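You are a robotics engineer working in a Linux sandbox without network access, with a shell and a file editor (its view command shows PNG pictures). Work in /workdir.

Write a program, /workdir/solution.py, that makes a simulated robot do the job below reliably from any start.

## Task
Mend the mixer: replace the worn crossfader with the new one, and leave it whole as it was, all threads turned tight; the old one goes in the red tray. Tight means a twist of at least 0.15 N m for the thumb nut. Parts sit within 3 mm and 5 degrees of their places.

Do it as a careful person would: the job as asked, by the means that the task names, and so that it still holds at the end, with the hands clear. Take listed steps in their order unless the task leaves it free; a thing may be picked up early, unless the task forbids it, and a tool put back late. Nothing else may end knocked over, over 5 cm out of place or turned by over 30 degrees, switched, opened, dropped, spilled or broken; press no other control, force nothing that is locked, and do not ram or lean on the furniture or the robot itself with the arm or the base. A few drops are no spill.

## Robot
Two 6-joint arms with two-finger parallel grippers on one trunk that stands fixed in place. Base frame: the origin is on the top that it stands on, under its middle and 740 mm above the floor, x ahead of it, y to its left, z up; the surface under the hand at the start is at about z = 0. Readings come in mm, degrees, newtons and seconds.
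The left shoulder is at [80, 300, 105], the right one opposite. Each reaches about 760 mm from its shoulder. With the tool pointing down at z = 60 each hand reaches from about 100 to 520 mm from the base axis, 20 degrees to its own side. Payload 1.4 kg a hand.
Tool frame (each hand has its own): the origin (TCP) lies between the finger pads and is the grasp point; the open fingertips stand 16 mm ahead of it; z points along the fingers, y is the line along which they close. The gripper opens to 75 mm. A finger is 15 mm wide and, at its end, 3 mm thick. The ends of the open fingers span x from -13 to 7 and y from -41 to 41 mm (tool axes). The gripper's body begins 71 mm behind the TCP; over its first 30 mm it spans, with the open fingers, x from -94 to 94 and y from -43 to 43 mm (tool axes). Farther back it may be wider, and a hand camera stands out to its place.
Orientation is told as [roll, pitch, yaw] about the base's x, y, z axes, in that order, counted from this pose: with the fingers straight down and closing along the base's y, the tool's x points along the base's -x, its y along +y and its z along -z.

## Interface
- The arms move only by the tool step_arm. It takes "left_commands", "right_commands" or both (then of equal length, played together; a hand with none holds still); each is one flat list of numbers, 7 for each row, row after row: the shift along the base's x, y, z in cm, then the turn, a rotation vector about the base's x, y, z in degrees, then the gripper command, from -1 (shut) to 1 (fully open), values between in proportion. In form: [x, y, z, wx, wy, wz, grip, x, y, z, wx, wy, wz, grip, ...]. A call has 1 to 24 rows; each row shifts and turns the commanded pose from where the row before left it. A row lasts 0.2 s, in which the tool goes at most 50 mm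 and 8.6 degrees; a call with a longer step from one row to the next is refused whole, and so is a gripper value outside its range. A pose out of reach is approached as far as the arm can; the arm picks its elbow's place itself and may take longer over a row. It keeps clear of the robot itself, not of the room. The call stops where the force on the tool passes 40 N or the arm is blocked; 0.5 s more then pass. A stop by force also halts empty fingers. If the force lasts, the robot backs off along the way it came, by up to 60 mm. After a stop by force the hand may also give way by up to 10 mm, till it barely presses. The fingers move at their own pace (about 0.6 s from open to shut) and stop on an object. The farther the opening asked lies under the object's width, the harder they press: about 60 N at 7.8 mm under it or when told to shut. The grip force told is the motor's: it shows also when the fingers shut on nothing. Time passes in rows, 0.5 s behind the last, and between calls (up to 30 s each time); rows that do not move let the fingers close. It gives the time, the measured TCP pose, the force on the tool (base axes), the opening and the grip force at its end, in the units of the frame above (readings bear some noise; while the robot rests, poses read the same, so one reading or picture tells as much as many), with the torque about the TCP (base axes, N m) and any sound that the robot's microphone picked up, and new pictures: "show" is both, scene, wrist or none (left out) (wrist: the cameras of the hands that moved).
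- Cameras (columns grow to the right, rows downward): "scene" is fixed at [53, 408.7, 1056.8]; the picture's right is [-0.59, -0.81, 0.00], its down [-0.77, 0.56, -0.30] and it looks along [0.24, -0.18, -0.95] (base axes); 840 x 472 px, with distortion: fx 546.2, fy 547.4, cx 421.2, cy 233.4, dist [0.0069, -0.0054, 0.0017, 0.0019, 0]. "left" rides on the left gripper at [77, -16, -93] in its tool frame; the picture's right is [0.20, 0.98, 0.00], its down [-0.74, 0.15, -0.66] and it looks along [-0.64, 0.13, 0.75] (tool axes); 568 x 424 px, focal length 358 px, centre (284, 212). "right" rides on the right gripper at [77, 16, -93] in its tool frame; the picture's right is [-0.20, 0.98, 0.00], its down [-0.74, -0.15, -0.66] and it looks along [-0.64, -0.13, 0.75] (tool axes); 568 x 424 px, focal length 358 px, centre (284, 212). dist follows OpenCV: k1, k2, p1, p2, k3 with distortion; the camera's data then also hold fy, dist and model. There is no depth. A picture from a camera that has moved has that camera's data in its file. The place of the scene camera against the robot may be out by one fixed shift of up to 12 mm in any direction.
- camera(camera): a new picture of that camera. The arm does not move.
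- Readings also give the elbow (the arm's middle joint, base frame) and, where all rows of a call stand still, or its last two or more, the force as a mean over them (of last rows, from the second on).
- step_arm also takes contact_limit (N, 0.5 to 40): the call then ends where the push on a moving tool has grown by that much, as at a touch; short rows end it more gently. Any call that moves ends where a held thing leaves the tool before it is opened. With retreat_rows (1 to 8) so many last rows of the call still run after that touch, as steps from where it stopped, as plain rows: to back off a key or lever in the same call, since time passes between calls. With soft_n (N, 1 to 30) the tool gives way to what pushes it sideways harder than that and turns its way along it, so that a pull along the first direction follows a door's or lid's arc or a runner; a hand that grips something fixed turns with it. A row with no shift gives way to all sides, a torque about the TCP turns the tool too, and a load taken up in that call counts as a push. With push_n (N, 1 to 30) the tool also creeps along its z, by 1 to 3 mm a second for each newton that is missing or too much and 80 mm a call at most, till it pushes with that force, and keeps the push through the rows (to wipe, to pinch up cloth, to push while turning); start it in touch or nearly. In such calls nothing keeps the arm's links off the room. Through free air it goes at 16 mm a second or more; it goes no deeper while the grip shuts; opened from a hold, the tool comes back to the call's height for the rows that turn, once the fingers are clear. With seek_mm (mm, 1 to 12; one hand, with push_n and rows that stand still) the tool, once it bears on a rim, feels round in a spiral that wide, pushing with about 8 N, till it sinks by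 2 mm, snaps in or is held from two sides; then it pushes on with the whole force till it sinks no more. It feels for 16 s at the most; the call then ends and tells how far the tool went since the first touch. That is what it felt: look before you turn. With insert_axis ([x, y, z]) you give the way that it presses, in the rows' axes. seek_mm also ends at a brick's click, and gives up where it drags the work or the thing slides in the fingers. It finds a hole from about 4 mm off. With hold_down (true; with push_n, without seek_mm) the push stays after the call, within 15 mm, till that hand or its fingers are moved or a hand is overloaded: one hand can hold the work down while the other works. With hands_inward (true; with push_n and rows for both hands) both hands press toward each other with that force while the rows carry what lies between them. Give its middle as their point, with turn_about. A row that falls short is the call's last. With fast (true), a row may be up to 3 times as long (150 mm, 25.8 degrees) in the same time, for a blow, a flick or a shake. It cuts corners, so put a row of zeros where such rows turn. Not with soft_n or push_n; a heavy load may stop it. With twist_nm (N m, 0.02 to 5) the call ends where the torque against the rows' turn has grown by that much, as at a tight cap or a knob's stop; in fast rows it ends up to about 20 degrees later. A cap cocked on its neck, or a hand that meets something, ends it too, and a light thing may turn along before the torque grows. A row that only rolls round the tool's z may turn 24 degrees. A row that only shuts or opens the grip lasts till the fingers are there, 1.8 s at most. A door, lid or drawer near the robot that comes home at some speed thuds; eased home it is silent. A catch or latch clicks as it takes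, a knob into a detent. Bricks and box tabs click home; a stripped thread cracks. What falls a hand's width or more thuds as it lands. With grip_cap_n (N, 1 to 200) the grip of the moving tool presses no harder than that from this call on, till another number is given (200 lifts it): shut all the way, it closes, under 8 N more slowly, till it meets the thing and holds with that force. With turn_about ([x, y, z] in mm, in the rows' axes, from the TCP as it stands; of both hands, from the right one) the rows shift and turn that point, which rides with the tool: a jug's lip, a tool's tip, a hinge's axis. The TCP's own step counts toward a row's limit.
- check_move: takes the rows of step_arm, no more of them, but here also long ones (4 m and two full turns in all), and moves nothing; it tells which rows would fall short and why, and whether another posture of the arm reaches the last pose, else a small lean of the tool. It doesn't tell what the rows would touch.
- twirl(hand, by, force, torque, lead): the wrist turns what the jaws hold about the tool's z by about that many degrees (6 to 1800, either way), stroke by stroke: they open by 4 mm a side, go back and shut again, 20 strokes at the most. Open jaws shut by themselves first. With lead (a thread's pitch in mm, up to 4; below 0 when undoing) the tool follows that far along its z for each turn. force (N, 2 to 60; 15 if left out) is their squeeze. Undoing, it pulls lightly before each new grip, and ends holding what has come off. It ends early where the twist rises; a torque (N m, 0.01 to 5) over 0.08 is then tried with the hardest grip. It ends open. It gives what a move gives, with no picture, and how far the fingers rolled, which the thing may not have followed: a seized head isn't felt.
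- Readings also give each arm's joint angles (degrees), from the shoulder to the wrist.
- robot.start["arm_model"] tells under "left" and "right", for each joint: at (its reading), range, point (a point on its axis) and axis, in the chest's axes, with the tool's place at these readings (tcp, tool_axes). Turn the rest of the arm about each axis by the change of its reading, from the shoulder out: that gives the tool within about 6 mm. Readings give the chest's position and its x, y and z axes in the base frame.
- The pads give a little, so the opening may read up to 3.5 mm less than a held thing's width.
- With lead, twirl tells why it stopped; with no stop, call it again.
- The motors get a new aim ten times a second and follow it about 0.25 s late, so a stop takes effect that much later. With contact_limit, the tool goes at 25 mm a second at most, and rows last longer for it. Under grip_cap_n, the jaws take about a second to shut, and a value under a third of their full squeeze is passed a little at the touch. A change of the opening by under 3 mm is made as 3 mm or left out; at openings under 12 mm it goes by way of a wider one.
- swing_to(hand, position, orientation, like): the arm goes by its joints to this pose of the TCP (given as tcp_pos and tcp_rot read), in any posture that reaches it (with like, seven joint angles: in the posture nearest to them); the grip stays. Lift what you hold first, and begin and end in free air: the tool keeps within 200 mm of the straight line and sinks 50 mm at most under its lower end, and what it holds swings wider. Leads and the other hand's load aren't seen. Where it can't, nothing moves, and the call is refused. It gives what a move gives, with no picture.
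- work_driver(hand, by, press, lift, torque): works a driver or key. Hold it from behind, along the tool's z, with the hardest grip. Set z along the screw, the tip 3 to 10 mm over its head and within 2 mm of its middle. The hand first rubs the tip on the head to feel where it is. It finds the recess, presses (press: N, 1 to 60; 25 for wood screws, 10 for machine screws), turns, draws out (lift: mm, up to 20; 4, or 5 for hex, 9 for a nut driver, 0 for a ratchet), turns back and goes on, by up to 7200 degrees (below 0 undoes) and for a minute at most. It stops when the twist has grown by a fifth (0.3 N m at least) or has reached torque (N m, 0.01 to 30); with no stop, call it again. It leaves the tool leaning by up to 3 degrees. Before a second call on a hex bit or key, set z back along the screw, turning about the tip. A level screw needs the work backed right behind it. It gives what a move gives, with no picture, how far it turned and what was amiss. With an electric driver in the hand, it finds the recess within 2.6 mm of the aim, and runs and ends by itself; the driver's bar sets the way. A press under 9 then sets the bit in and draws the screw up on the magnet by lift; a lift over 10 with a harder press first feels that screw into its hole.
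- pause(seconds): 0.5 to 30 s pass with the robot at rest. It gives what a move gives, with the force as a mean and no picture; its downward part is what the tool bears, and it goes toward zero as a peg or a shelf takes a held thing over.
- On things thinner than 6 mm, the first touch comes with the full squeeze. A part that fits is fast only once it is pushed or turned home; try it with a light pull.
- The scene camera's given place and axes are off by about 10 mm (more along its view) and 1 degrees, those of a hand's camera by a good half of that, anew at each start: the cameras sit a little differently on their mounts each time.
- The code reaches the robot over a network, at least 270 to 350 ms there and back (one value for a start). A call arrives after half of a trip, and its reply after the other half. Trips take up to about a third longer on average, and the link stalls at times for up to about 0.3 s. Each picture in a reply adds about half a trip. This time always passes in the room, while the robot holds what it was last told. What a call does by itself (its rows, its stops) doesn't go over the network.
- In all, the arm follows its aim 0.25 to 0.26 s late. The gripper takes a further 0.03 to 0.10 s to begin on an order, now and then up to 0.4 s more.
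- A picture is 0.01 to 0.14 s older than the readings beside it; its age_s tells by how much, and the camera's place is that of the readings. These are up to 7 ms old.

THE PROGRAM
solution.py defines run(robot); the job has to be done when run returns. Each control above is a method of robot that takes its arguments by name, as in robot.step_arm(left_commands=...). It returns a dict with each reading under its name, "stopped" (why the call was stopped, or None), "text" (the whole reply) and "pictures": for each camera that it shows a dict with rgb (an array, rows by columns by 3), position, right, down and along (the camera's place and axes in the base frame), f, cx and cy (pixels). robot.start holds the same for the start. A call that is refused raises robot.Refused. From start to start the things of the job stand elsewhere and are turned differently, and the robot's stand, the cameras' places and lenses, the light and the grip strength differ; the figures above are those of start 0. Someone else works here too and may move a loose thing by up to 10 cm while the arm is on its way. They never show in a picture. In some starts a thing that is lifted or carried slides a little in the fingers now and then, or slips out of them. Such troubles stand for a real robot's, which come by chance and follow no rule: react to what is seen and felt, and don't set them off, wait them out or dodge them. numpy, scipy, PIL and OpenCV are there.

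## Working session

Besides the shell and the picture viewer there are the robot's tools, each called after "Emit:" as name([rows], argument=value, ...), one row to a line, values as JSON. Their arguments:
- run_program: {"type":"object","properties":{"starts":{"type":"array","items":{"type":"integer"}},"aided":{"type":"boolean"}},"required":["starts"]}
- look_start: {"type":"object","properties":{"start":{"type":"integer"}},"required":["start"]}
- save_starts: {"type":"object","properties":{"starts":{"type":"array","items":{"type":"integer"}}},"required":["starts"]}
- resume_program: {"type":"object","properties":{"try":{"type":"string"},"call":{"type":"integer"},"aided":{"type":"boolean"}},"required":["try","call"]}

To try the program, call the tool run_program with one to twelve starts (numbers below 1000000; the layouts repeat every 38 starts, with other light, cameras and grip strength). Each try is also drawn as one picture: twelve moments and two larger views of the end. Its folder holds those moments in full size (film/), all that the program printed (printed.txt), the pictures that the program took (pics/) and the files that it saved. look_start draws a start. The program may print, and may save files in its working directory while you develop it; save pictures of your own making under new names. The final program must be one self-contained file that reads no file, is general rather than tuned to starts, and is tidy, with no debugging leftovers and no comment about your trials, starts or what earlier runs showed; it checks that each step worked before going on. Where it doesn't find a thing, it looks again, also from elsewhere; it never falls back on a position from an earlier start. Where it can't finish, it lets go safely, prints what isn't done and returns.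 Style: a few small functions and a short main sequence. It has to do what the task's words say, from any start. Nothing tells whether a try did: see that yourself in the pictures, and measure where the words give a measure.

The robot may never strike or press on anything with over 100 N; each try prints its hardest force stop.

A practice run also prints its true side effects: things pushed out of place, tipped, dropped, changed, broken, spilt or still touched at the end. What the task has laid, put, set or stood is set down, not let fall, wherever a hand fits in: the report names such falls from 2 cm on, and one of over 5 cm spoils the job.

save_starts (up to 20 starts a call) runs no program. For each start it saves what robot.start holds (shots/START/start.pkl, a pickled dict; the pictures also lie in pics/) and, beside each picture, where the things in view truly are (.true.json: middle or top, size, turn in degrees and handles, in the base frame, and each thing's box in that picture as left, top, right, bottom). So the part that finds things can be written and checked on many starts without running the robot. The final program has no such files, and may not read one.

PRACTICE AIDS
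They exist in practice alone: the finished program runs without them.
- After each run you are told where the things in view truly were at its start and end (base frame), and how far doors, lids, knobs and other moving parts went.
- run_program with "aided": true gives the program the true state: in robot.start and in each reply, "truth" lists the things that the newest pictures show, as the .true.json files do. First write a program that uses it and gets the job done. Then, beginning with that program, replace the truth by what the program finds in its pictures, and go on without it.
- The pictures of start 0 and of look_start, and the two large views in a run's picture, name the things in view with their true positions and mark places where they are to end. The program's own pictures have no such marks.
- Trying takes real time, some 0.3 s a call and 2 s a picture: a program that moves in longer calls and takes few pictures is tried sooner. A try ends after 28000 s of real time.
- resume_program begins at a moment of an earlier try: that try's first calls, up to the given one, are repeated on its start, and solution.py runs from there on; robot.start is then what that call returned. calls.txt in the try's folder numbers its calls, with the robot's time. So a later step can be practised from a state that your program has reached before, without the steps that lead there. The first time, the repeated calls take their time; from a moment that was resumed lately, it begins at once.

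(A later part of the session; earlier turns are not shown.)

```bash
cd /workdir && cat src/55_bench.py src/60_hand.py
```

```text
# ---------------------------------------------------------------- room on the bench

class Site(namedtuple("Site", "places bonus host")):
    """Places to choose from, in the frame of the thing that hosts them, if any."""

    @property
    def frame(self):
        return self.host.place if self.host else UPRIGHT


def robot_parts(arm, other):
    """What one arm has to keep clear of: the camera's mast, its own foot and the other arm at rest."""
    mast = [Thing("mast", size, place=pose(-40, -5)) for size in ((100, 100, 70), (50, 50, 800))]
    return mast + [Thing("foot", (80, 80, 135), place=arm.base), Thing("arm", (260, 120, 600), place=other.base @ pose(70))]


class Bench:
    """Where the mat is free, and how far points are from what is known or may be in the way."""
    CORNER, CELL, COUNT = np.array([-600, -900]), 5, 360

    def __init__(self, views, things, fixtures):
        self.things, self.fixtures = things, fixtures
        known = [(thing.shape, thing.place) for thing in things]
        across, along = np.meshgrid(*[np.arange(self.COUNT) * self.CELL] * 2)
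        self.cells = np.dstack([across + self.CORNER[0], along + self.CORNER[1], 0 * across])
        tally = np.zeros(across.shape)
        for view in views:
            ahead = apply(inv(view.camera), self.cells)[..., 2] > 0
            weight = 1 / (1 + (norm(self.cells[..., :2] - view.camera[:2, 3], axis=-1) / 250) ** 4) if view.hand else 0.2
            tally += ahead * weight * view.overhead(view.votes(MAT, known), pose(*self.CORNER), self.CELL, self.COUNT)
        mat = cv2.medianBlur((tally > 0.05).astype(np.uint8), 3) > 0
        beside = self.room(self.cells[..., None, :])
        self.mat, self.open = self.depth(mat), self.depth(mat | (beside < 50) | ((beside < 150) & (tally > -0.05)))

    def depth(self, region):
        """How far each cell lies inside a region; below 0 outside it."""
        inside, outside = (cv2.distanceTransform(part.astype(np.uint8), cv2.DIST_L2, 5) for part in (region, ~region))
        return (inside - outside) * self.CELL

    def least(self, chart, points):
        cells = np.clip((points[..., :2] - self.CORNER) / self.CELL + 0.5, 0, self.COUNT - 1).astype(int)
        return chart[cells[..., 1], cells[..., 0]].min(-1)

    def room(self, points, skipped=()):
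        return np.min([thing.distance(points).min(-1) for thing in self.things + self.fixtures if thing not in skipped], 0)

    def comfort(self, points, skipped=()):
        """Up to 25 for sets of points well clear of everything; below 0 where they may touch."""
        room = np.minimum(self.room(points, skipped) - 5, 25)
        return np.minimum(room, 5) + np.clip(room - 5, 0, 20) * 0.5 * (1 + np.clip(self.least(self.open, points) / 30, -1, 1))

    def spots(self, thing, rest, base, near):
        """The places on the mat around an arm's base at which a thing would lie well."""
        cells = self.cells[::4, ::4][self.mat[::4, ::4] > thing.size.min() / 2 + 12]
        cells = cells[norm(cells - base[:3, 3], axis=1) < 480]
        places = np.tile([pose(yaw=yaw) @ rest for yaw in range(0, 360, 15)], (len(cells), 1, 1, 1))
        places[..., :3, 3] += cells[:, None]
        places = places.reshape(-1, 4, 4)
        points = apply(places, thing.points)
        margin = np.minimum(self.least(self.mat, points), self.room(points, [thing]) - 10)
        handy = np.interp(norm(places[:, :2, 3] - base[:2, 3], axis=1), (100, 200, 380, 480), (0, 10, 10, 2))
        bonus = np.minimum(margin, 35) + handy - 0.03 * norm(places[:, :2, 3] - near[:2], axis=1)
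        return Site(places[margin > 10], bonus[margin > 10], None)


# ---------------------------------------------------------------- taking and setting down

PLAY, HOVER, STROKE = 18, 60, 135


def hand_points(gap):
    """Points on the outside of the hand and wrist, in the tool's frame; the first four are its tips."""
    fingers_side = np.linspace([(x, gap / 2 + 3, 16) for x in (-6.5, 6.8)], [(x, gap / 2 + 25, -66) for x in (-78, 6.8)], 5)
    body = [(x, 43, -71) for x in (-94, -47, 47, 94)] + [(100, 35, -115), (-85, 35, -170), (0, 35, -170), (-44, 35, -250)]
    side = np.r_[fingers_side.reshape(-1, 3), body]
    return np.stack([side, side * (1, -1, 1)], 1).reshape(-1, 3)


def levelled(thing):
    """A thing's place without the errors in its tilt and height."""
    up = thing.place[:3, np.abs(thing.place[2, :3]).argmax()]
    place = stepped(thing.place, np.r_[0, 0, 0, np.degrees(np.cross(up * np.sign(up[2]), (0, 0, 1)))])
    return pose(z=-apply(place, thing.points)[:, 2].min()) @ place


class Hand:
    """Plans grips and routes for one arm, measures things with its camera and knows what it holds."""

    def __init__(self, arm, bench, mixer):
        self.arm, self.bench, self.mixer = arm, bench, mixer
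        self.held = self.grip = self.as_taken = self.in_hand = None
        self.barred = []

    def place_of(self, thing):
        if thing is self.held:
            return self.arm.tool @ self.in_hand
        return self.mixer.place @ pose(z=thing.raised) @ thing.seat if thing in self.mixer.parts else thing.place

    def seats(self, thing):
        return Site(np.array([thing.seat @ pose(yaw=turn) for turn in thing.turns]), 0, self.mixer)

    def spots(self, thing, rest=UPRIGHT):
        """The places on the mat for a thing; those in the room that the face plate will need count less."""
        plate = self.mixer.plate
        site = self.bench.spots(thing, rest, self.arm.base, apply(self.mixer.place, (0, -75, 0)))
        kept = thing is not plate and plate in self.mixer.parts and self.best(plate, self.spots(plate))
        if kept:
            site.bonus[:] -= np.interp(outside(apply(site.places, thing.points), kept[1], plate.size).min(-1), (25, 50), (40, 0))
        return site

    def site_of(self, thing):
        return Site(thing.seat[None], 0, self.mixer) if thing in self.mixer.parts else Site(levelled(thing)[None], 0, None)

    def tools(self, thing, site, grip):
        """The hand's poses for a grip at a site's places; for a nut on its stud, all through a stroke."""
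        turns = np.linspace(0, -STROKE, 4) if site.host is self.mixer and thing in self.mixer.nuts else [0]
        places = levelled(site.host) @ site.places if site.host else site.places
        return np.array([places @ pose(yaw=turn) @ grip.pose for turn in turns])

    def rate(self, thing, site, grip):
        """How well the hand can hold a thing with this grip at a site's places; -inf where it can't."""
        tools = self.tools(thing, site, grip)
        slack = [self.arm.slack(pose(z=lift) @ tools) for lift in (0, 20, 45, 75)]
        reach = np.min([*slack[0], *slack[1], slack[2][0]], 0) - 2
        usable = (reach > 0) & (tools[0, :, 2, 2] < -0.66)
        for barred in self.barred:
            usable &= norm(apply(tools[0], np.eye(3) * 100) - apply(barred, np.eye(3) * 100), axis=-1).max(-1) > 15
        points = apply(tools[:, usable], hand_points(grip.width + PLAY))
        comfort = np.minimum(self.bench.comfort(points, [thing, site.host]), 2 * self.bench.room(points[..., 16:, :], [thing]) - 8)
        comfort[points[..., 4:, 2].min(-1) < 6] = -1
        crowding = np.interp(self.bench.room(points, self.bench.things), (0, 70), (25, 0))
        scores = np.full(len(usable), -np.inf)
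        scores[usable] = np.where(comfort > 0, comfort - crowding, -np.inf).min(0)
        scores += np.interp(reach, (0, 5, 25), (0, 15, 18)) + np.clip(slack[3][0], -3, 3) + site.bonus - 0.25 * grip.lean
        if site.host is self.mixer:
            scores -= 0.06 * norm(apply(tools, [(-130, 0, 0)])[..., 0, :2] - self.mixer.place[:2, 3], axis=-1).mean(0)
        return scores

    def ease(self, thing, grip):
        """How well the hand can take a thing from where it is."""
        return self.rate(thing, self.site_of(thing), grip)[0]

    def before(self, thing, site, later):
        """A site whose places also count by how well the thing can go on from them to a later one."""
        ways = [grip for grip in thing.grips if (site.places[:1] @ grip.pose)[:, 2, 2].sum() < 0 and grip.lean < 40]
        bonus = np.max([self.rate(thing, site, grip) + self.rate(thing, later, grip).max(initial=-np.inf) for grip in ways], 0)
        return Site(site.places[bonus > -np.inf], bonus[bonus > -np.inf], None)

    def best(self, thing, site):
        """The grip and the place of a site that suit each other best, or None."""
        if thing is self.held:
            ways = [(0, self.grip)]
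        else:
            ways = [(self.ease(thing, grip), grip) for grip in thing.grips]
        best, limit = (-np.inf, None), 46 + np.max(site.bonus, initial=-99)
        for score, grip in sorted(ways, key=lambda way: -way[0]):
            if score + limit - 0.25 * grip.lean > best[0] + 1 and len(site.places):
                scores = score + self.rate(thing, site, grip)
                best = max(best, (scores.max(), (grip, site.places[scores.argmax()])), key=lambda option: option[0])
        return best[1]

    def gets_to(self, thing, site, grip):
        """Asks the robot whether its body is in the way of a grip, and bars the grip there if so."""
        tools = self.tools(thing, site, grip)[:, 0]
        if self.route(self.above(tools[0], HOVER), tools):
            return True
        self.barred.append(tools[0])
        return False

    def choose(self, thing, site):
        """The best grip and place that the arm gets to, or None."""
        for _ in range(30):
            choice = self.best(thing, site)
            if choice is None:
                return None
            ends = [self.site_of(thing)] * (thing is not self.held) + [Site(choice[1][None], 0, site.host)]
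            if all(self.gets_to(thing, end, choice[0]) for end in ends):
                return choice
        return None

    def plan(self, thing, site):
        choice = self.choose(thing, site)
        if choice is None:
            raise Trouble(f"there is no way to move the {thing.name}")
        return choice

    def above(self, tool, height):
        """The pose that far over another, or as far over it as the arm reaches."""
        options = [pose(z=lift) @ tool for lift in np.arange(height, 0, -5)]
        return next((option for option in options if self.arm.slack(option) > 2), tool)

    def climb(self, tool, points, height):
        """Two poses that lift the points over a height: straight up, then by the shoulder."""
        top = high = self.above(tool, height - apply(tool, points)[:, 2].min())
        for lift in range(2, 30, 2):
            if apply(high, points)[:, 2].min() < height - 2:
                high = self.arm.tool_at(self.arm.posture(top) - (0, lift, 0, 0, 0, 0))
        return [top, high]

    def route(self, goal, onward=()):
        """The best way to a pose, over everything on the bench, that the robot's body allows; or None."""
        arm, points, routes = self.arm, hand_points(self.arm.opening), []
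        if self.held:
            points = np.r_[points, apply(self.in_hand, self.held.points)]
        for height in (108, 145):
            first, last = self.climb(arm.tool, points, height), self.climb(goal, points, height)[::-1]
            swings = arm.posture([arm.tool, goal])[:, 0]
            for radius in (None, 230, 130):
                stops = first + [arm.lookout(swing, radius) for swing in swings if radius] + last
                path = [stops[0]] + [step for a, b in zip(stops, stops[1:]) for step in arm.swept(a, b)]
                comfort = self.bench.comfort(apply(np.array(path), points))
                routes.append((comfort.min() + comfort.mean() - 0.1 * len(path), path + [goal]))
        ranked = sorted(routes, key=lambda route: -route[0])
        return next((path for _, path in ranked if arm.reaches(path, onward)), None)

    def travel(self, goal):
        """Goes to a pose, and ends with a picture."""
        path = self.route(goal)
        if path is None:
            raise Trouble("the robot's body is in the way")
        self.arm.follow(path, look=True, settle=True)

    def rest(self):
        if norm(self.arm.tool - self.arm.lookout(0)) > 15:
            self.travel(self.arm.lookout(0))

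    def surroundings(self, skipped):
        things = [thing for thing in [*self.bench.things, self.held] if thing not in (None, skipped)]
        return [(thing.shape, self.place_of(thing)) for thing in things]

    def track(self, thing, spread=(3, 3, 1, 1.5), search=8):
        """Measures a loose thing, or the mixer around a part's seat, close to where it was."""
        subject, centre = (thing, UPRIGHT) if thing in self.bench.things else (self.mixer, thing.seat)
        view, guess, others = self.arm.view(), subject.place @ centre, self.surroundings(subject)
        shape = subject.shape.at(inv(centre))
        place, quality = fit(view, shape, guess, doubt(guess, *spread), view.hand + others, search)
        if quality * merit(view, shape, place, others) < 0.2:
            return False
        subject.place = place @ inv(centre)
        return True

    def locate(self, thing):
        """Finds a loose thing again, from here or else from elsewhere."""
        old = thing.place
        for view in self.views_of(old[:3, 3]):
            place = find([view], thing, self.surroundings(thing), old[:2, 3], 130 + thing.size.max() / 2)
            if place is not None:
                thing.place = min((place @ pose(yaw=turn) for turn in thing.turns), key=lambda new: norm(new[:3, :3] - old[:3, :3]))
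                return
            if self.track(thing, (8, 5, 2, 4), 20):
                return
        raise Trouble(f"the {thing.name} is not to be seen")

    def views_of(self, point):
        yield self.arm.view()
        self.arm.opening = self.arm.opening if self.held else 75
        swing, radius = self.arm.bearing(point)
        for nearer, aside in ((110, 0), (170, 60), (170, -60), (50, 70), (50, -70)):
            path = self.route(self.arm.lookout(swing + np.degrees(aside / radius), np.clip(radius - nearer, 120, 290)))
            if path:
                self.arm.follow(path, look=True, settle=True)
                yield self.arm.view()

    def inspect(self):
        """Measures how the held thing sits in the fingers, whose shadow hides what is printed on it."""
        view, shape = self.arm.view(), (self.held.body or self.held.shape).at(self.as_taken)
        others = view.hand + self.surroundings(self.held)
        for search, least in ((0, 0.4), (30, 0.5)):
            place, quality = fit(view, shape, self.arm.tool, (2, 0.5, 2, 1.5, self.held.tips, 1), others, search, 100)
            if quality > least:
                self.in_hand = inv(self.arm.tool) @ place @ self.as_taken
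                return

    def confirm(self, thing):
        """Measures a loose thing or a part's seat anew; tells whether it is about where it was."""
        subject = thing if thing in self.bench.things else self.mixer
        old, tool = subject.place, self.arm.tool
        if subject is thing or not self.track(thing, (15, 10, 3, 4), 40):
            self.locate(subject)
        change = step_between(old, subject.place)
        return norm(change[:2]) < 20 and norm(change[3:]) < 15 and norm(self.arm.tool - tool) < 2

    def approach(self, thing, site):
        """Brings the open hand over a thing that is to go to a site; gives the grip for it."""
        for _ in range(4):
            grip = self.plan(thing, site)[0]
            self.arm.opening = grip.width + PLAY
            self.travel(self.above(self.place_of(thing) @ grip.pose, HOVER))
            if self.confirm(thing):
                return grip
        raise Trouble(f"the {thing.name} is never where it was")

    def close_in(self, thing, grip, heights=(25, 0, 0, 0, 0)):
        """Brings the open fingers around a thing."""
        for height in heights:
            self.arm.follow([self.place_of(thing) @ grip @ pose(z=-height)], look=True, settle=True, pace=12)
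            if not self.track(thing):
                raise Trouble(f"the {thing.name} is not where it was")
            miss = step_between(self.arm.tool, self.place_of(thing) @ grip)
            if norm(miss[:3]) < 1.3 and norm(miss[3:]) < 2:
                return
        if norm(miss[:3]) > 4:
            raise Trouble(f"the fingers do not get around the {thing.name}")

    def shut(self, thing, grip):
        """Shuts the fingers, which square the thing up and centre it between them."""
        offset = to_twist(inv(self.arm.tool) @ self.place_of(thing) @ grip.pose)
        self.grip, self.as_taken = grip, to_pose(offset * (1, 0, 1, 0, 1, 0)) @ inv(grip.pose)
        self.arm.set_opening(0, grip_cap_n=200)
        if not self.grips_it():
            raise Trouble(f"the fingers missed the {thing.name}")

    def grips_it(self):
        return self.arm.opening == 0 and abs(self.arm.read("finger_gap") - self.grip.width) < 2.5

    def hold(self, thing):
        (self.mixer.parts if thing in self.mixer.parts else self.bench.things).remove(thing)
        self.held, self.in_hand = thing, self.as_taken

    def pick_up(self, thing, site):
        if thing is not self.held:
            grip = self.approach(thing, site)
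            self.close_in(thing, grip.pose)
            self.shut(thing, grip)
            self.hold(thing)
            self.arm.follow([self.above(self.arm.tool, 45 + thing.sag)], pace=10)

    def push(self, step, most, done):
        """Moves the aim up or down in steps, with the hand kept straight, till done(lag); tells if so."""
        arm, start = self.arm, self.arm.tool
        for aim in np.arange(step, np.sign(step) * (most + 1), step):
            arm.run([np.r_[0, 0, step, np.clip(0.8 * step_between(arm.tool, start)[3:], -1, 1)]])
            if done(abs(aim - (arm.tool[2, 3] - start[2, 3]))):
                return True
        return False

    def let_go(self, seated=False):
        """Opens the fingers, rises and takes a picture."""
        if self.held:
            self.held.place = self.place_of(self.held)
            (self.mixer.parts if seated else self.bench.things).append(self.held)
            self.held = None
        if self.arm.opening == 0:
            self.arm.set_opening(max(self.grip.width, self.arm.read("finger_gap")) + PLAY)
        self.arm.follow([self.above(self.arm.tool, 50)], look=True, pace=12)

    def carry(self, site):
        """Brings the held thing over the best of a site's places, and gives that place."""
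        for _ in range(4):
            place, old = self.plan(self.held, site)[1], site.frame
            self.travel(self.above(old @ place @ inv(self.in_hand), 50))
            self.inspect()
            if not site.host or self.held is self.mixer.plate or self.confirm(self.held if site.host is self.mixer else site.host):
                return place
        raise Trouble(f"the {site.host.name} is never where it was")

    def recover(self):
        """Gets clear after a step went wrong, and looks for what has left the fingers."""
        lost = self.held
        self.arm.relax()
        if lost and self.grips_it():
            self.arm.follow([self.above(self.arm.tool, 30)], pace=8)
            return
        self.let_go()
        if lost:
            lost.place = levelled(lost)
            self.locate(lost)

    def set_down(self, site):
        thing, place = self.held, self.carry(site)
        self.arm.follow([self.above(site.frame @ place @ inv(self.in_hand), 18 + thing.sag)], settle=True, pace=12)
        if not self.push(-5, 70, lambda lag: lag > 8 + thing.sag):
            raise Trouble(f"there is nothing under the {thing.name}")
        self.arm.relax(3 + thing.sag)
        self.let_go()
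        if not self.track(thing, (4, 3, 2, 4), 20):
            self.locate(thing)
```

```bash
cd /workdir && cat src/70_job.py src/80_main.py
```

```text
# ---------------------------------------------------------------- the steps of the job

THREAD, LEAD = 6.2, STROKE / 360


def way_to_stand(hand, helper, fader):
    """The hand and the site for the next move that gets the crossfader to stand in the working hand's reach."""
    standing = hand.before(fader, hand.spots(fader, pose(z=1.4, roll=-8)), hand.seats(fader))
    lying = hand.before(fader, hand.spots(fader, LYING), standing)
    ways = (hand, standing), (hand, lying), (helper, standing), (helper, lying), (helper, helper.spots(fader, LYING))
    holders = [worker for worker in (hand, helper) if worker.held]
    best = (-np.inf, hand, standing)
    for rank, (worker, site) in enumerate(ways):
        choice = best[0] < 15 - 3 * rank and holders in ([], [worker]) and worker.choose(fader, site)
        if choice:
            ease = 15 if holders else min(worker.ease(fader, choice[0]), 15)
            best = max(best, (ease - 3 * rank, worker, site), key=lambda way: way[0])
    return best[1:]


def stand_up(hand, fader, helper):
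    """Stands the crossfader up by its lever, after moving it to where the hand has room for that."""
    for _ in range(8):
        if fader in hand.bench.things and fader.place[2, 2] > 0.9 and hand.choose(fader, hand.seats(fader)):
            return helper.rest()
        worker, site = way_to_stand(hand, helper, fader)
        (helper if worker is hand else hand).rest()
        try:
            worker.pick_up(fader, site)
            worker.set_down(site)
        except Trouble as trouble:
            print(f"Moving the {fader.name}: {trouble}.")
            worker.recover()
    raise Trouble(f"the {fader.name} does not stand")


def pull_off(hand, part, site=None):
    """Pulls a cap or the crossfader out of its seat and sets it down."""
    site = site or hand.spots(part)
    if part in hand.mixer.parts:
        grip = hand.approach(part, site)
        hand.close_in(part, grip.pose)
        hand.shut(part, grip)
        start = hand.arm.tool[2, 3]
        if not (hand.push(8, 88, lambda lag: hand.arm.tool[2, 3] > start + 12) and hand.grips_it()):
            raise Trouble(f"the {part.name} does not come off")
        hand.hold(part)
    if part is hand.held:
        hand.set_down(site)


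def stroke(start, end, lead=0):
    """The steps of the screw motion from one pose to another, with a rise along the thread added."""
    share = expm(logm(end @ inv(start)).real / 18)
    path = [pose(z=lead * k / 18) @ np.linalg.matrix_power(share, k) @ start for k in range(19)]
    return steps_along(path)


def stroke_ends(hand, nut, grip):
    """Finds the aims for the clockwise and the other end of a stroke, and leaves the hand at the first."""
    arm, far = hand.arm, pose(yaw=-STROKE) @ grip.pose
    hand.close_in(nut, grip.pose)
    near = arm.aim
    arm.run(stroke(near, stepped(hand.place_of(nut) @ far, arm.droop)))
    hand.close_in(nut, far, (0, 0, 0))
    return arm.aim, near


def unscrew(hand, nut):
    arm, site = hand.arm, hand.spots(nut)
    if nut in hand.mixer.parts:
        grip = hand.approach(nut, site)
        start, end = stroke_ends(hand, nut, grip)
        hand.grip, hand.as_taken = grip, inv(grip.pose)
        for count in range(1, 37):
            arm.opening, lead = 0, min(LEAD, THREAD - nut.raised)
            arm.run([STILL] + stroke(start, end, lead), grip_cap_n=200)
            nut.raised += lead
            if not hand.grips_it():
                raise Trouble(f"the fingers lost the {nut.name}")
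            if lead < LEAD and count % 2:
                if arm.rise(14) > 8:
                    break
                arm.rise(-14)
            arm.opening = grip.width + PLAY
            arm.run([STILL] + stroke(end, start))
        else:
            raise Trouble(f"the {nut.name} does not come off")
        hand.hold(nut)
    if nut is hand.held:
        hand.set_down(site)


def lift_off(hand, plate):
    site = hand.spots(plate)
    if plate in hand.mixer.parts:
        hand.pick_up(plate, site)
    if plate is hand.held:
        hand.set_down(site)


def align(hand, seat, heights):
    """Holds a part right over a seat; at the greater heights it hangs aside, to show what is under it."""
    part = hand.held
    for height in heights:
        aside = -hand.grip.pose[:2, 3] * np.clip(height - part.entry, 0, 20) / 55
        goal = hand.mixer.place @ seat @ pose(*aside, height) @ inv(hand.in_hand)
        hand.arm.follow([goal], look=True, settle=True, pace=12)
        hand.track(part)
        hand.inspect()
        miss = apply(inv(hand.mixer.place @ seat) @ hand.place_of(part), part.points) - part.points - (0, 0, part.entry)
        if np.abs(miss[:, :2]).max() < 0.6 and np.abs(miss[:, 2]).max() < 2:
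            return


def sinks(hand, seat, depth):
    """Lets the held part down, circling where it would first catch; tells whether it went in."""
    arm, part = hand.arm, hand.held
    spiral = [pose(yaw=45 * k) @ pose(3.5 * np.sin(np.pi * k / 20)) @ pose(yaw=-45 * k) for k in range(21)]
    arm.rise(-8, pace=2)
    arm.run(steps_along(spiral))
    arm.rise(4 - depth - part.sag, pace=3)
    left = apply(inv(hand.mixer.place @ seat) @ hand.place_of(part), part.points)[:, 2] - part.points[:, 2]
    if left.mean() < part.entry - depth + 5 and np.ptp(left) < 10:
        return True
    arm.rise(4 + depth + part.sag)
    return False


def lower_into_seat(hand, part, depth):
    """Takes a part and lets it down onto its seat, trying a little aside where it catches."""
    site = hand.seats(part)
    hand.pick_up(part, site)
    seat = hand.carry(site)
    align(hand, seat, [part.entry + 20, part.entry + 10])
    ahead = heading(inv(hand.mixer.place @ seat) @ hand.arm.tool)
    for aside, turn in [(0, 0)] + [(aside, turn) for aside in (1.6, 3) for turn in (0, 180, 60, 240, 120, 300)]:
        align(hand, seat @ pose(*apply(pose(yaw=ahead + turn), (aside, 0, 0))), [part.entry] * 4)
        if sinks(hand, seat, depth):
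            return
    raise Trouble(f"the {part.name} does not go onto its seat")


def press_on(hand, part):
    lower_into_seat(hand, part, part.entry - 1)
    hand.arm.sounds = ""
    if not hand.push(-5, 80, lambda lag: "snap" in hand.arm.sounds):
        raise Trouble(f"the {part.name} does not click home")
    hand.arm.relax()
    hand.let_go(seated=True)


def lay_on(hand, plate):
    lower_into_seat(hand, plate, plate.entry)
    hand.let_go(seated=True)


def tighten(arm, centre, idle):
    """Turns the gripped nut on in small steps; tells whether the twist rose well over 0.15 N m."""
    credit = 0
    for _ in range(12):
        step = step_between(arm.tool, pose(*centre, yaw=-3) @ pose(*-centre) @ arm.tool)
        arm.run([step, STILL, STILL])
        credit += max(arm.read("torque")[2] - idle - 0.15, 0)
        if credit > 0.25:
            arm.run([-step])
            return True
    return False


def run_down(hand, nut, grip, idle):
    """Turns a nut on with a light grip for a few strokes; tells whether it met resistance."""
    arm, (end, start) = hand.arm, stroke_ends(hand, nut, grip)
    for _ in range(7):
        arm.run([STILL] + stroke(end, start))
        arm.opening, lead = 0, min(LEAD, nut.raised)
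        ran = arm.play([STILL] + stroke(start, end, -lead) + [STILL] * 2, grip_cap_n=25, twist_nm=0.2)
        if not ran or arm.read("torque")[2] > np.median(idle) + 0.15:
            return True
        idle.append(arm.read("torque")[2])
        arm.opening, nut.raised = grip.width + PLAY, nut.raised - lead
    return False


def screw_on(hand, nut):
    idle = [0.05]
    if nut not in hand.mixer.parts:
        lower_into_seat(hand, nut, nut.entry - THREAD)
        nut.raised = THREAD
        hand.let_go(seated=True)
    grip = hand.approach(nut, hand.seats(nut))
    for _ in range(8):
        if run_down(hand, nut, grip, idle):
            hand.shut(nut, grip)
            if tighten(hand.arm, hand.place_of(nut)[:3, 3], np.median(idle)):
                nut.raised = 0
                return hand.let_go()
        hand.arm.set_opening(grip.width + PLAY)
    raise Trouble(f"the {nut.name} does not get tight")


# ---------------------------------------------------------------- the job

def discover(robot, arms, views, thing):
    """Finds a thing in the views so far, or else in more of them."""
    for swings in ((), (60, 20, 0), (100, -20, 0)):
        if swings:
            views += [view for arm in arms for view in arm.scan(swings)] + [scene_view(robot)]
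        thing.place = find(views, thing)
        if thing.place is not None:
            return thing
    raise Trouble(f"the {thing.name} is not to be seen")


def scene_view(robot):
    return View(robot.camera(camera="scene")["pictures"]["scene"])


def survey(robot):
    """Looks round with all cameras; gives the hand that is to work, the tray and the new crossfader."""
    arms, views = [Arm(robot, "left"), Arm(robot, "right")], [View(robot.start["pictures"]["scene"])]
    for arm in arms:
        own = [arm.view(), *arm.scan((0, 80, 40))]
        arm.calibrate(own)
        views += own
    views.append(scene_view(robot))
    mixer = discover(robot, arms, views, Mixer())
    plate = apply(mixer.place, (0, -90, 0))
    arm, idle = sorted(arms, key=lambda arm: arm.bearing(plate)[1])
    views += idle.scan([0]) + arm.scan((120, 155, -114, -76, -38))
    views.append(scene_view(robot))
    tray = discover(robot, arms, views, red_tray())
    fader = discover(robot, arms, views, crossfader("new crossfader", BLUE, BLUE))
    things = [mixer, tray, fader]
    hand, helper = (Hand(a, Bench(views, things, robot_parts(a, b)), mixer) for a, b in ((arm, idle), (idle, arm)))
    swing, radius = arm.bearing(plate)
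    hand.travel(arm.lookout(swing, np.clip(radius - 90, 120, 290)))
    hand.locate(mixer)
    return hand, helper, tray, fader


def scrap(hand, fader, tray):
    places = [pose(x, 0, 4, yaw=yaw) for x in (-15, 0, 15) for yaw in range(0, 360, 15)]
    places = np.array(places)
    pull_off(hand, fader, Site(places, 10 * np.abs(places[:, 0, 0]) - 0.3 * np.abs(places[:, 0, 3]), tray))


def steps_of_job(helper, tray, new_fader):
    mixer = helper.mixer
    return [(stand_up, new_fader, helper),
            *((pull_off, part) for part in mixer.caps),
            *((unscrew, part) for part in mixer.nuts),
            (lift_off, mixer.plate),
            (scrap, mixer.fader, tray),
            (press_on, new_fader),
            (lay_on, mixer.plate),
            *((screw_on, part) for part in mixer.nuts),
            *((press_on, part) for part in mixer.caps)]


def attempt(hand, step, part, *more):
    for tries_left in (3, 2, 1, 0):
        try:
            return step(hand, part, *more)
        except Trouble as trouble:
            if not tries_left:
                raise
            print(f"{step.__name__} {part.name}: {trouble}; trying again")
            hand.recover()


def withdraw(hand):
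    if hand.held and hand.grips_it():
        hand.set_down(hand.spots(hand.held))
    hand.let_go()
    hand.rest()


def run(robot):
    hand, helper, tray, new_fader = survey(robot)
    try:
        for step in steps_of_job(helper, tray, new_fader):
            attempt(hand, *step)
        print("The mixer is mended.")
    except Trouble as trouble:
        print(f"Not done: {trouble}.")
    withdraw(hand)
```

```bash
cd /workdir && cat dev/rec.py dev/ck.py dev/lg.sh dev/show.py dev/zoom.py dev/ed.py tmp/p1.py; ls dev runs | head -120
```

```text
# ---- practice recorder (not part of the final program)
import pickle as _pickle, json as _json, os as _os, time as _time, traceback as _tb
np.set_printoptions(suppress=True, linewidth=200, precision=1)
_LOG = open('log.txt', 'w'); _S = dict(call=0, pic=0, truth={}, views=[], t=0)
def L(*a):
    print(f"[{_S['call']}|{_S['t']:.0f}]", *a, file=_LOG); _LOG.flush()
class _Proxy:
    def __init__(s, r): s._r = r; s.start = r.start; s.Refused = r.Refused
    def __getattr__(s, n):
        f = getattr(s._r, n)
        def g(**k):
            _S['call'] += 1
            try: r = f(**k)
            except s._r.Refused as e: L('REFUSED', n, e); raise
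            _S['t'] = r.get('time', _S['t'])
            for t in r.get('truth') or []: _S['truth'][t['name']] = t
            _S['now'] = r.get('truth') or _S.get('now')
            if n == 'step_arm':
                side = 'left' if 'left_commands' in k else 'right'; rows = np.reshape(k[side + '_commands'], (-1, 7))
                o = {a: b for a, b in k.items() if 'commands' not in a and a != 'show'}
                L('   .', side[0], len(rows), 'd', rows[:, :3].sum(0) * 10, rows[:, 3:6].sum(0), '->', np.array(r[side + '_tcp_pos']), np.array(r[side + '_tcp_rot']),
                  'gap', r[side + '_finger_gap'], 'F', np.array(r[side + '_ft_force']), 'Tz', r[side + '_torque'][2], o or '', 'PIC' if r['pictures'] else '', ('HEARD ' + str(r['heard'])) if r.get('heard') else '', ('STOP ' + str(r['stopped'])) if r['stopped'] else '', [(a, b) for a, b in r.items() if 'reach' in a] or '')
                if 'seek_mm' in k: L('   text', [l for l in r['text'].split('\n') if not l.startswith(('left_', 'right_', 'chest', 'time'))])
            if n == 'check_move' and 'every' not in r['text']: L('   check', r['text'][:150])
            return r
        return g
def _wrap(cls, name, fmt):
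    f = getattr(cls, name)
    def g(s, *a, **k):
        r = f(s, *a, **k)
        try: L(name, fmt(s, r, *a, **k))
        except Exception as e: L(name, 'logfail', repr(e))
        return r
    setattr(cls, name, g)
_fit0 = fit
def fit(view, shape, guess, spread, others=(), search=0, faint=30):
    r = _fit0(view, shape, guess, spread, others, search, faint); _S['fit'] = (view, shape, guess, r, others, spread, search); return r
_merit0 = merit
def merit(*a):
    r = _S['merit'] = _merit0(*a); return r
def _snap(tag):
    view, shape, guess, (place, q), others, spread, search = _S['fit']
    _os.makedirs('fits', exist_ok=True)
    _pickle.dump(dict(rgb=cv2.imencode('.png', view.rgb.astype(np.uint8))[1], lens=view.lens, centre=view.centre, camera=view.camera, shape=(shape.faces, shape.lines), guess=guess, place=place, q=q, spread=spread, search=search,
                      others=[((o.faces, o.lines), p) for o, p in others], truth=_S.get('now')), open(f"fits/{_S['call']:04d}_{tag}.pkl", 'wb'))
    return f"q={q:.2f} moved {step_between(guess, place)}"
_wrap(Hand, 'track', lambda s, r, thing, *a, **k: f"{thing.name} {r} {_snap('track')} merit={_S['merit']:.2f} miss {step_between(s.arm.tool, s.place_of(thing))[:3]}")
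_wrap(Hand, 'inspect', lambda s, r: f"{s.held.name} {_snap('inspect')}")
_wrap(Hand, 'locate', lambda s, r, thing, *a, **k: f"{thing.name} at {thing.place[:3, 3]} up {thing.place[2, :3]} hd {heading(thing.place):.0f} truth {[(t['centre'], t['yaw']) for t in _S.get('now') or [] if 'centre' in t and norm(np.array(t['centre'][:2]) - thing.place[:2, 3]) < 40]}")
_wrap(Hand, 'plan', lambda s, r, thing, site: f"{thing.name} w{r[0].width} lean{r[0].lean} to {(site.frame @ r[1])[:3, 3]} roll {s.arm.posture(s.place_of(thing) @ r[0].pose)[5]:.0f}->{s.arm.posture(site.frame @ r[1] @ r[0].pose)[5]:.0f}")
_find0 = find
def find(views, thing, others=(), middle=(250, 0), radius=600):
    r = _find0(views, thing, others, middle, radius); _os.makedirs('finds', exist_ok=True); sh = lambda l: [((o.faces, o.lines), p) for o, p in l]
    _pickle.dump(dict(views=[dict(rgb=cv2.imencode('.png', v.rgb.astype(np.uint8))[1], lens=v.lens, centre=v.centre, camera=v.camera, hand=sh(v.hand)) for v in views], name=thing.name, parts=[p.name for p in getattr(thing, 'parts', [])],
        others=sh(others), middle=middle, radius=radius, old=thing.place, result=r, truth=list(_S['truth'].values())), open(f"finds/{_S['call']:04d}_{thing.name.replace(' ', '-')}.pkl", 'wb'))
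    L('find', thing.name, len(views), None if r is None else (r[:3, 3], round(heading(r))))
    return r
def _parts(mixer, tray, fader): return [mixer, tray, fader, mixer.fader, mixer.plate, *mixer.nuts, *mixer.caps]
def _dump(hand, helper, tray, fader, k):
    al = _parts(hand.mixer, tray, fader)
    _pickle.dump(dict(step=k, call=_S['call'], side=hand.arm.side, hands=[dict(mount=h.arm.mount, opening=h.arm.opening, mat=h.bench.mat.astype(np.float16), open=h.bench.open.astype(np.float16)) for h in (hand, helper)],
                      places=[t.place for t in al], raised=[t.raised for t in al], loose=[al.index(t) for t in hand.bench.things], parts=[al.index(t) for t in hand.mixer.parts]), open(f'ck{k:02d}.pkl', 'wb'))
def _load(robot, c):
    d = _pickle.load(open(f"/workdir/runs/{c['try']}/ck{c['step']:02d}.pkl", 'rb')); _S['call'] = d['call']
    now = robot.start; robot.start = _pickle.load(open('/workdir/shots/0/start.pkl', 'rb'))
    arms = [Arm(robot, s) for s in (d['side'], 'left' if d['side'] == 'right' else 'right')]
    mixer, tray, fader = Mixer(), red_tray(), crossfader("new crossfader", BLUE, BLUE); al = _parts(mixer, tray, fader)
    for t, p, r in zip(al, d['places'], d['raised']): t.place, t.raised = p, r
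    things = [al[i] for i in d['loose']]; mixer.parts = [al[i] for i in d['parts']]; hands = []
    for a, b, h in zip(arms, arms[::-1], d['hands']):
        a.reply, a.mount, a.opening = now, h['mount'], h['opening']; a.aim = a.tool
        bench = Bench.__new__(Bench); bench.things, bench.fixtures = things, robot_parts(a, b); xx, yy = np.meshgrid(*[np.arange(360) * 5] * 2); bench.cells = np.dstack([xx - 600, yy - 900, 0 * xx]); bench.mat, bench.open = h['mat'].astype(np.float32), h['open'].astype(np.float32)
        hands.append(Hand(a, bench, mixer))
    return hands[0], hands[1], tray, fader
_survey0, _steps0, _attempt0, _run0 = survey, steps_of_job, attempt, run
def _cfg(): return _json.load(open('/workdir/tmp/cfg.json'))
def survey(robot):
    _S['first'] = 0; _S['last'] = _cfg().get('last', 99)
    if robot.start['time'] > 0:
        c = min(_cfg()['resume'], key=lambda c: norm(np.array(c['tcp']) - robot.start[c['side'] + '_tcp_pos']))
        _S['first'] = c['step']; r = _load(robot, c)
    else: r = _survey0(robot)
    _S['state'] = r; L('SURVEY', r[0].arm.side, [(t.name, t.place[:2, 3], round(heading(t.place))) for t in r[0].bench.things])
    return r
def steps_of_job(*a):
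    for k, st in enumerate(_steps0(*a)):
        if _S['first'] <= k <= _S['last']:
            _dump(*_S['state'], k); arm = _S['state'][0].arm
            L('STEP', k, st[0].__name__, st[1].name, _json.dumps(dict(side=arm.side, tcp=list(arm.read('tcp_pos'))))); yield st
_print0 = print
def print(*a, **k):
    _print0(*a, **k)
    if 'file' not in k: L('PRINT', *a)
def run(robot):
    try: _run0(_Proxy(robot))
    except Exception:
        L('CRASH', _tb.format_exc()); _print0(_tb.format_exc()[-700:])
    L('END cpu', round(_time.process_time()))
"""ck.py [last=N] TRY:STEP ... : sets up resumes; prints call numbers"""
import sys,json,re
cfg=dict(resume=[])
for a in sys.argv[1:]:
    if a.startswith('last='): cfg['last']=int(a[5:]); continue
    t,k=a.split(':')
    l=next(l for l in open(f'/workdir/runs/{t}/log.txt') if f'] STEP {k} ' in l)
    cfg['resume'].append({'try':t,'step':int(k),**json.loads(l[l.index('{'):])}); print(t,'call',l[1:l.index('|')],l[:l.index('{')])
json.dump(cfg,open('/workdir/tmp/cfg.json','w'))
#!/bin/sh
# lg.sh TRY from to [grep -v pattern]
awk -F'[][|]' -v a=$2 -v b=$3 '$2>=a && $2<=b' runs/$1/log.txt | sed -e 's/  */ /g; s/\[ /[/g; s/ \]/]/g; s/|[0-9]*\] \./]/; s/{"side.*//; s/; the commanded.*//; s/.grip_cap_n.: /cap/' | cut -c1-${W:-190}
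"""show.py TRY scale cols calls... : overlays of recorded fits -> tmp/o.png"""
import sys; sys.path.insert(0,'/workdir/dev')
from off import *
def load(f):
    d=pickle.load(open(f,'rb')); rgb=cv2.imdecode(d['rgb'],1)
    d['view']=View(dict(rgb=rgb,f=d['lens'][0],fy=d['lens'][1],cx=d['centre'][0]+.5,cy=d['centre'][1]+.5),d['camera'])
    d['shape']=Shape(*d['shape']); d['others']=[(Shape(*o),p) for o,p in d['others']]; return d
def draw(d,sc,places=None):
    v=d['view']; im=cv2.resize(np.clip(255*(v.rgb/255)**.75,0,255).astype(np.uint8),None,fx=sc,fy=sc,interpolation=cv2.INTER_CUBIC if sc>1 else cv2.INTER_AREA)
    for p,c in places or ((d['guess'],(0,120,255)),(d['place'],(255,255,0))):
        e=Edges(v,d['shape'],p,d['others'],30)
        for u in v.pixels(apply(p,e.points)): cv2.circle(im,tuple(((u+.5)*sc-.5).round().astype(int).tolist()),0 if sc<1.5 else 1,c,-1)
    return im
if __name__=='__main__':
    t,sc,cols=sys.argv[1],float(sys.argv[2]),int(sys.argv[3]); ims=[]
    for c in sys.argv[4:]:
        tt,c=c.split(':') if ':' in c else (t,c)
        n,_,tag=c.partition('_')
        for f in sorted(glob.glob(f'/workdir/runs/{tt}/fits/{int(n):04d}_{tag}*.pkl')):
            d=load(f); im=draw(d,sc); cv2.putText(im,f"{os.path.basename(f)[:-4]} q{d['q']:.2f}",(4,14),0,.5,(255,0,255),1); ims.append(im)
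    ims+=[ims[0]*0]*(-len(ims)%cols)
    cv2.imwrite('/workdir/tmp/o.png',np.vstack([np.hstack(ims[i:i+cols]) for i in range(0,len(ims),cols)])[...,::-1])
"""zoom.py scale cols half TRY:call_tag ... : crops around the fitted thing's origin"""
import sys; sys.path.insert(0,'/workdir/dev')
from show import *
sc,cols,half=float(sys.argv[1]),int(sys.argv[2]),int(sys.argv[3]); ims=[]
for c in sys.argv[4:]:
    tt,c=c.split(':'); n,_,tag=c.partition('_')
    for f in sorted(glob.glob(f'/workdir/runs/{tt}/fits/{int(n):04d}_{tag}*.pkl')):
        d=load(f); d['view'].rgb=255*(d['view'].rgb/255)**.7; im=draw(d,sc,[(d['place'],(255,255,0))]); u=np.clip(d['view'].pixels(d['place'][:3,3]),half,d['view'].size-half)*sc
        x,y,h=int(u[0]),int(u[1]),int(half*sc); im=im[y-h:y+h,x-h:x+h].copy(); cv2.putText(im,f"{os.path.basename(f)[:-4]} q{d['q']:.2f}",(4,14),0,.5,(255,0,255),1); ims.append(im)
ims+=[ims[0]*0]*(-len(ims)%cols)
cv2.imwrite('/workdir/tmp/o.png',np.vstack([np.hstack(ims[i:i+cols]) for i in range(0,len(ims),cols)])[...,::-1])
def sub(f,a,b):
    f='/workdir/'+f; s=open(f).read(); assert s.count(a)==1,(f,a,s.count(a)); open(f,'w').write(s.replace(a,b))
def between(f,a,b,new):
    f='/workdir/'+f; s=open(f).read(); i=s.index(a); j=s.index(b,i) if b else len(s); open(f,'w').write(s[:i]+new+s[j:])
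import sys; sys.path.insert(0,'/workdir/dev')
from off import *
def desc(h,T): 
    p=h.arm.posture(T); s,r=h.arm.bearing(T[:3,3]); return f'r{r:.0f} s{s:.0f} roll{p[5]:.0f} sl{h.arm.slack(T):.0f}'
for s in list(map(int,sys.argv[1:])) or STARTS:
    log,arms,views=survey_views(s); th=truths(log)
    mixer,tray,fader=things=[Mixer(),Thing('tray',(150,110,25),shape=tray_shape(),tint=RED),crossfader('new',BLUE,BLUE)]
    for t,n in zip(things,('scratch mixer','red tray','new crossfader')): t.place=pose(*th[n]['centre'][:2],yaw=th[n]['yaw'])
    fader.place=fader.place@pose(yaw=180)@pose(0,-8)@LYING
    arm,idle=sorted(arms.values(),key=lambda a:a.bearing(apply(mixer.place,(0,-90,0)))[1])
    h,hp=(Hand(a,Bench(views,things,robot_parts(a,b)),mixer) for a,b in ((arm,idle),(idle,arm))); print('==',s,arm.side)
    def move(t,site,tag,h=h):
        t0=time.time(); c=h.choose(t,site)
        if c is None: print('  ',tag,t.name,'NONE',len(site.places)); return False
        g,p=c; print('  ',tag,t.name,'w',g.width,'lean',g.lean,'|',desc(h,h.place_of(t)@g.pose),'->',desc(h,site.frame@p@g.pose),(site.frame@p)[:2,3].round(),f'{time.time()-t0:.1f}s')
        (mixer.parts if t in mixer.parts else h.bench.things).remove(t)
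        t.place=site.frame@p; (mixer.parts if site.host is mixer else h.bench.things).append(t); return True
    for _ in range(4):
        if fader.place[2,2]>.9: break
        try: w,site=way_to_stand(h,hp,fader)
        except Trouble as e: print('  ',e); break
        move(fader,site,'up '+w.arm.side,w); fader.place=levelled(fader)
    for p in mixer.caps+mixer.nuts+[mixer.plate]:
        try: move(p,h.spots(p),'park')
        except Trouble as e: print('  ',e)
    G['pull_off']=lambda h,p,site:move(p,site,'scrap'); scrap(h,mixer.fader,tray)
    for p in [fader,mixer.plate]+mixer.nuts+mixer.caps:
        if p not in mixer.parts: move(p,h.seats(p),'fit')
dev:
arm0.py
b.sh
base.py
ck.py
e1.py
e10.py
e11.py
e12.py
e13.py
e2.py
e3.py
e4.py
e5.py
e6.py
e7.py
e8.py
e9.py
ed.py
kin.py
lg.sh
model0.py
off.py
rec.py
refind.py
show.py
t_survey.py
vis.py
x0.py
x1.py
x2.py
x3.py
x4.py
zoom.py

runs:
002_start1
004_start0
005_start2
006_start13
006_start2
006_start6
007_start2
008_start2
009_start2
010_start2
011_start2
012_start2
013_start2
014_start2
015_start2
016_start2
017_start2
018_start0
018_start1
018_start12
018_start19
018_start21
018_start22
018_start24
018_start25
018_start31
018_start32
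018_start37
018_start8
019_start0
019_start1
019_start12
019_start2
019_start24
019_start37
020_start24
021_start0
021_start1
021_start12
021_start24
021_start31
021_start37
022_start12
023_start0
024_start0
025_start0
026_start0
027_start0
027_start1
027_start12
027_start24
027_start31
027_start37
```

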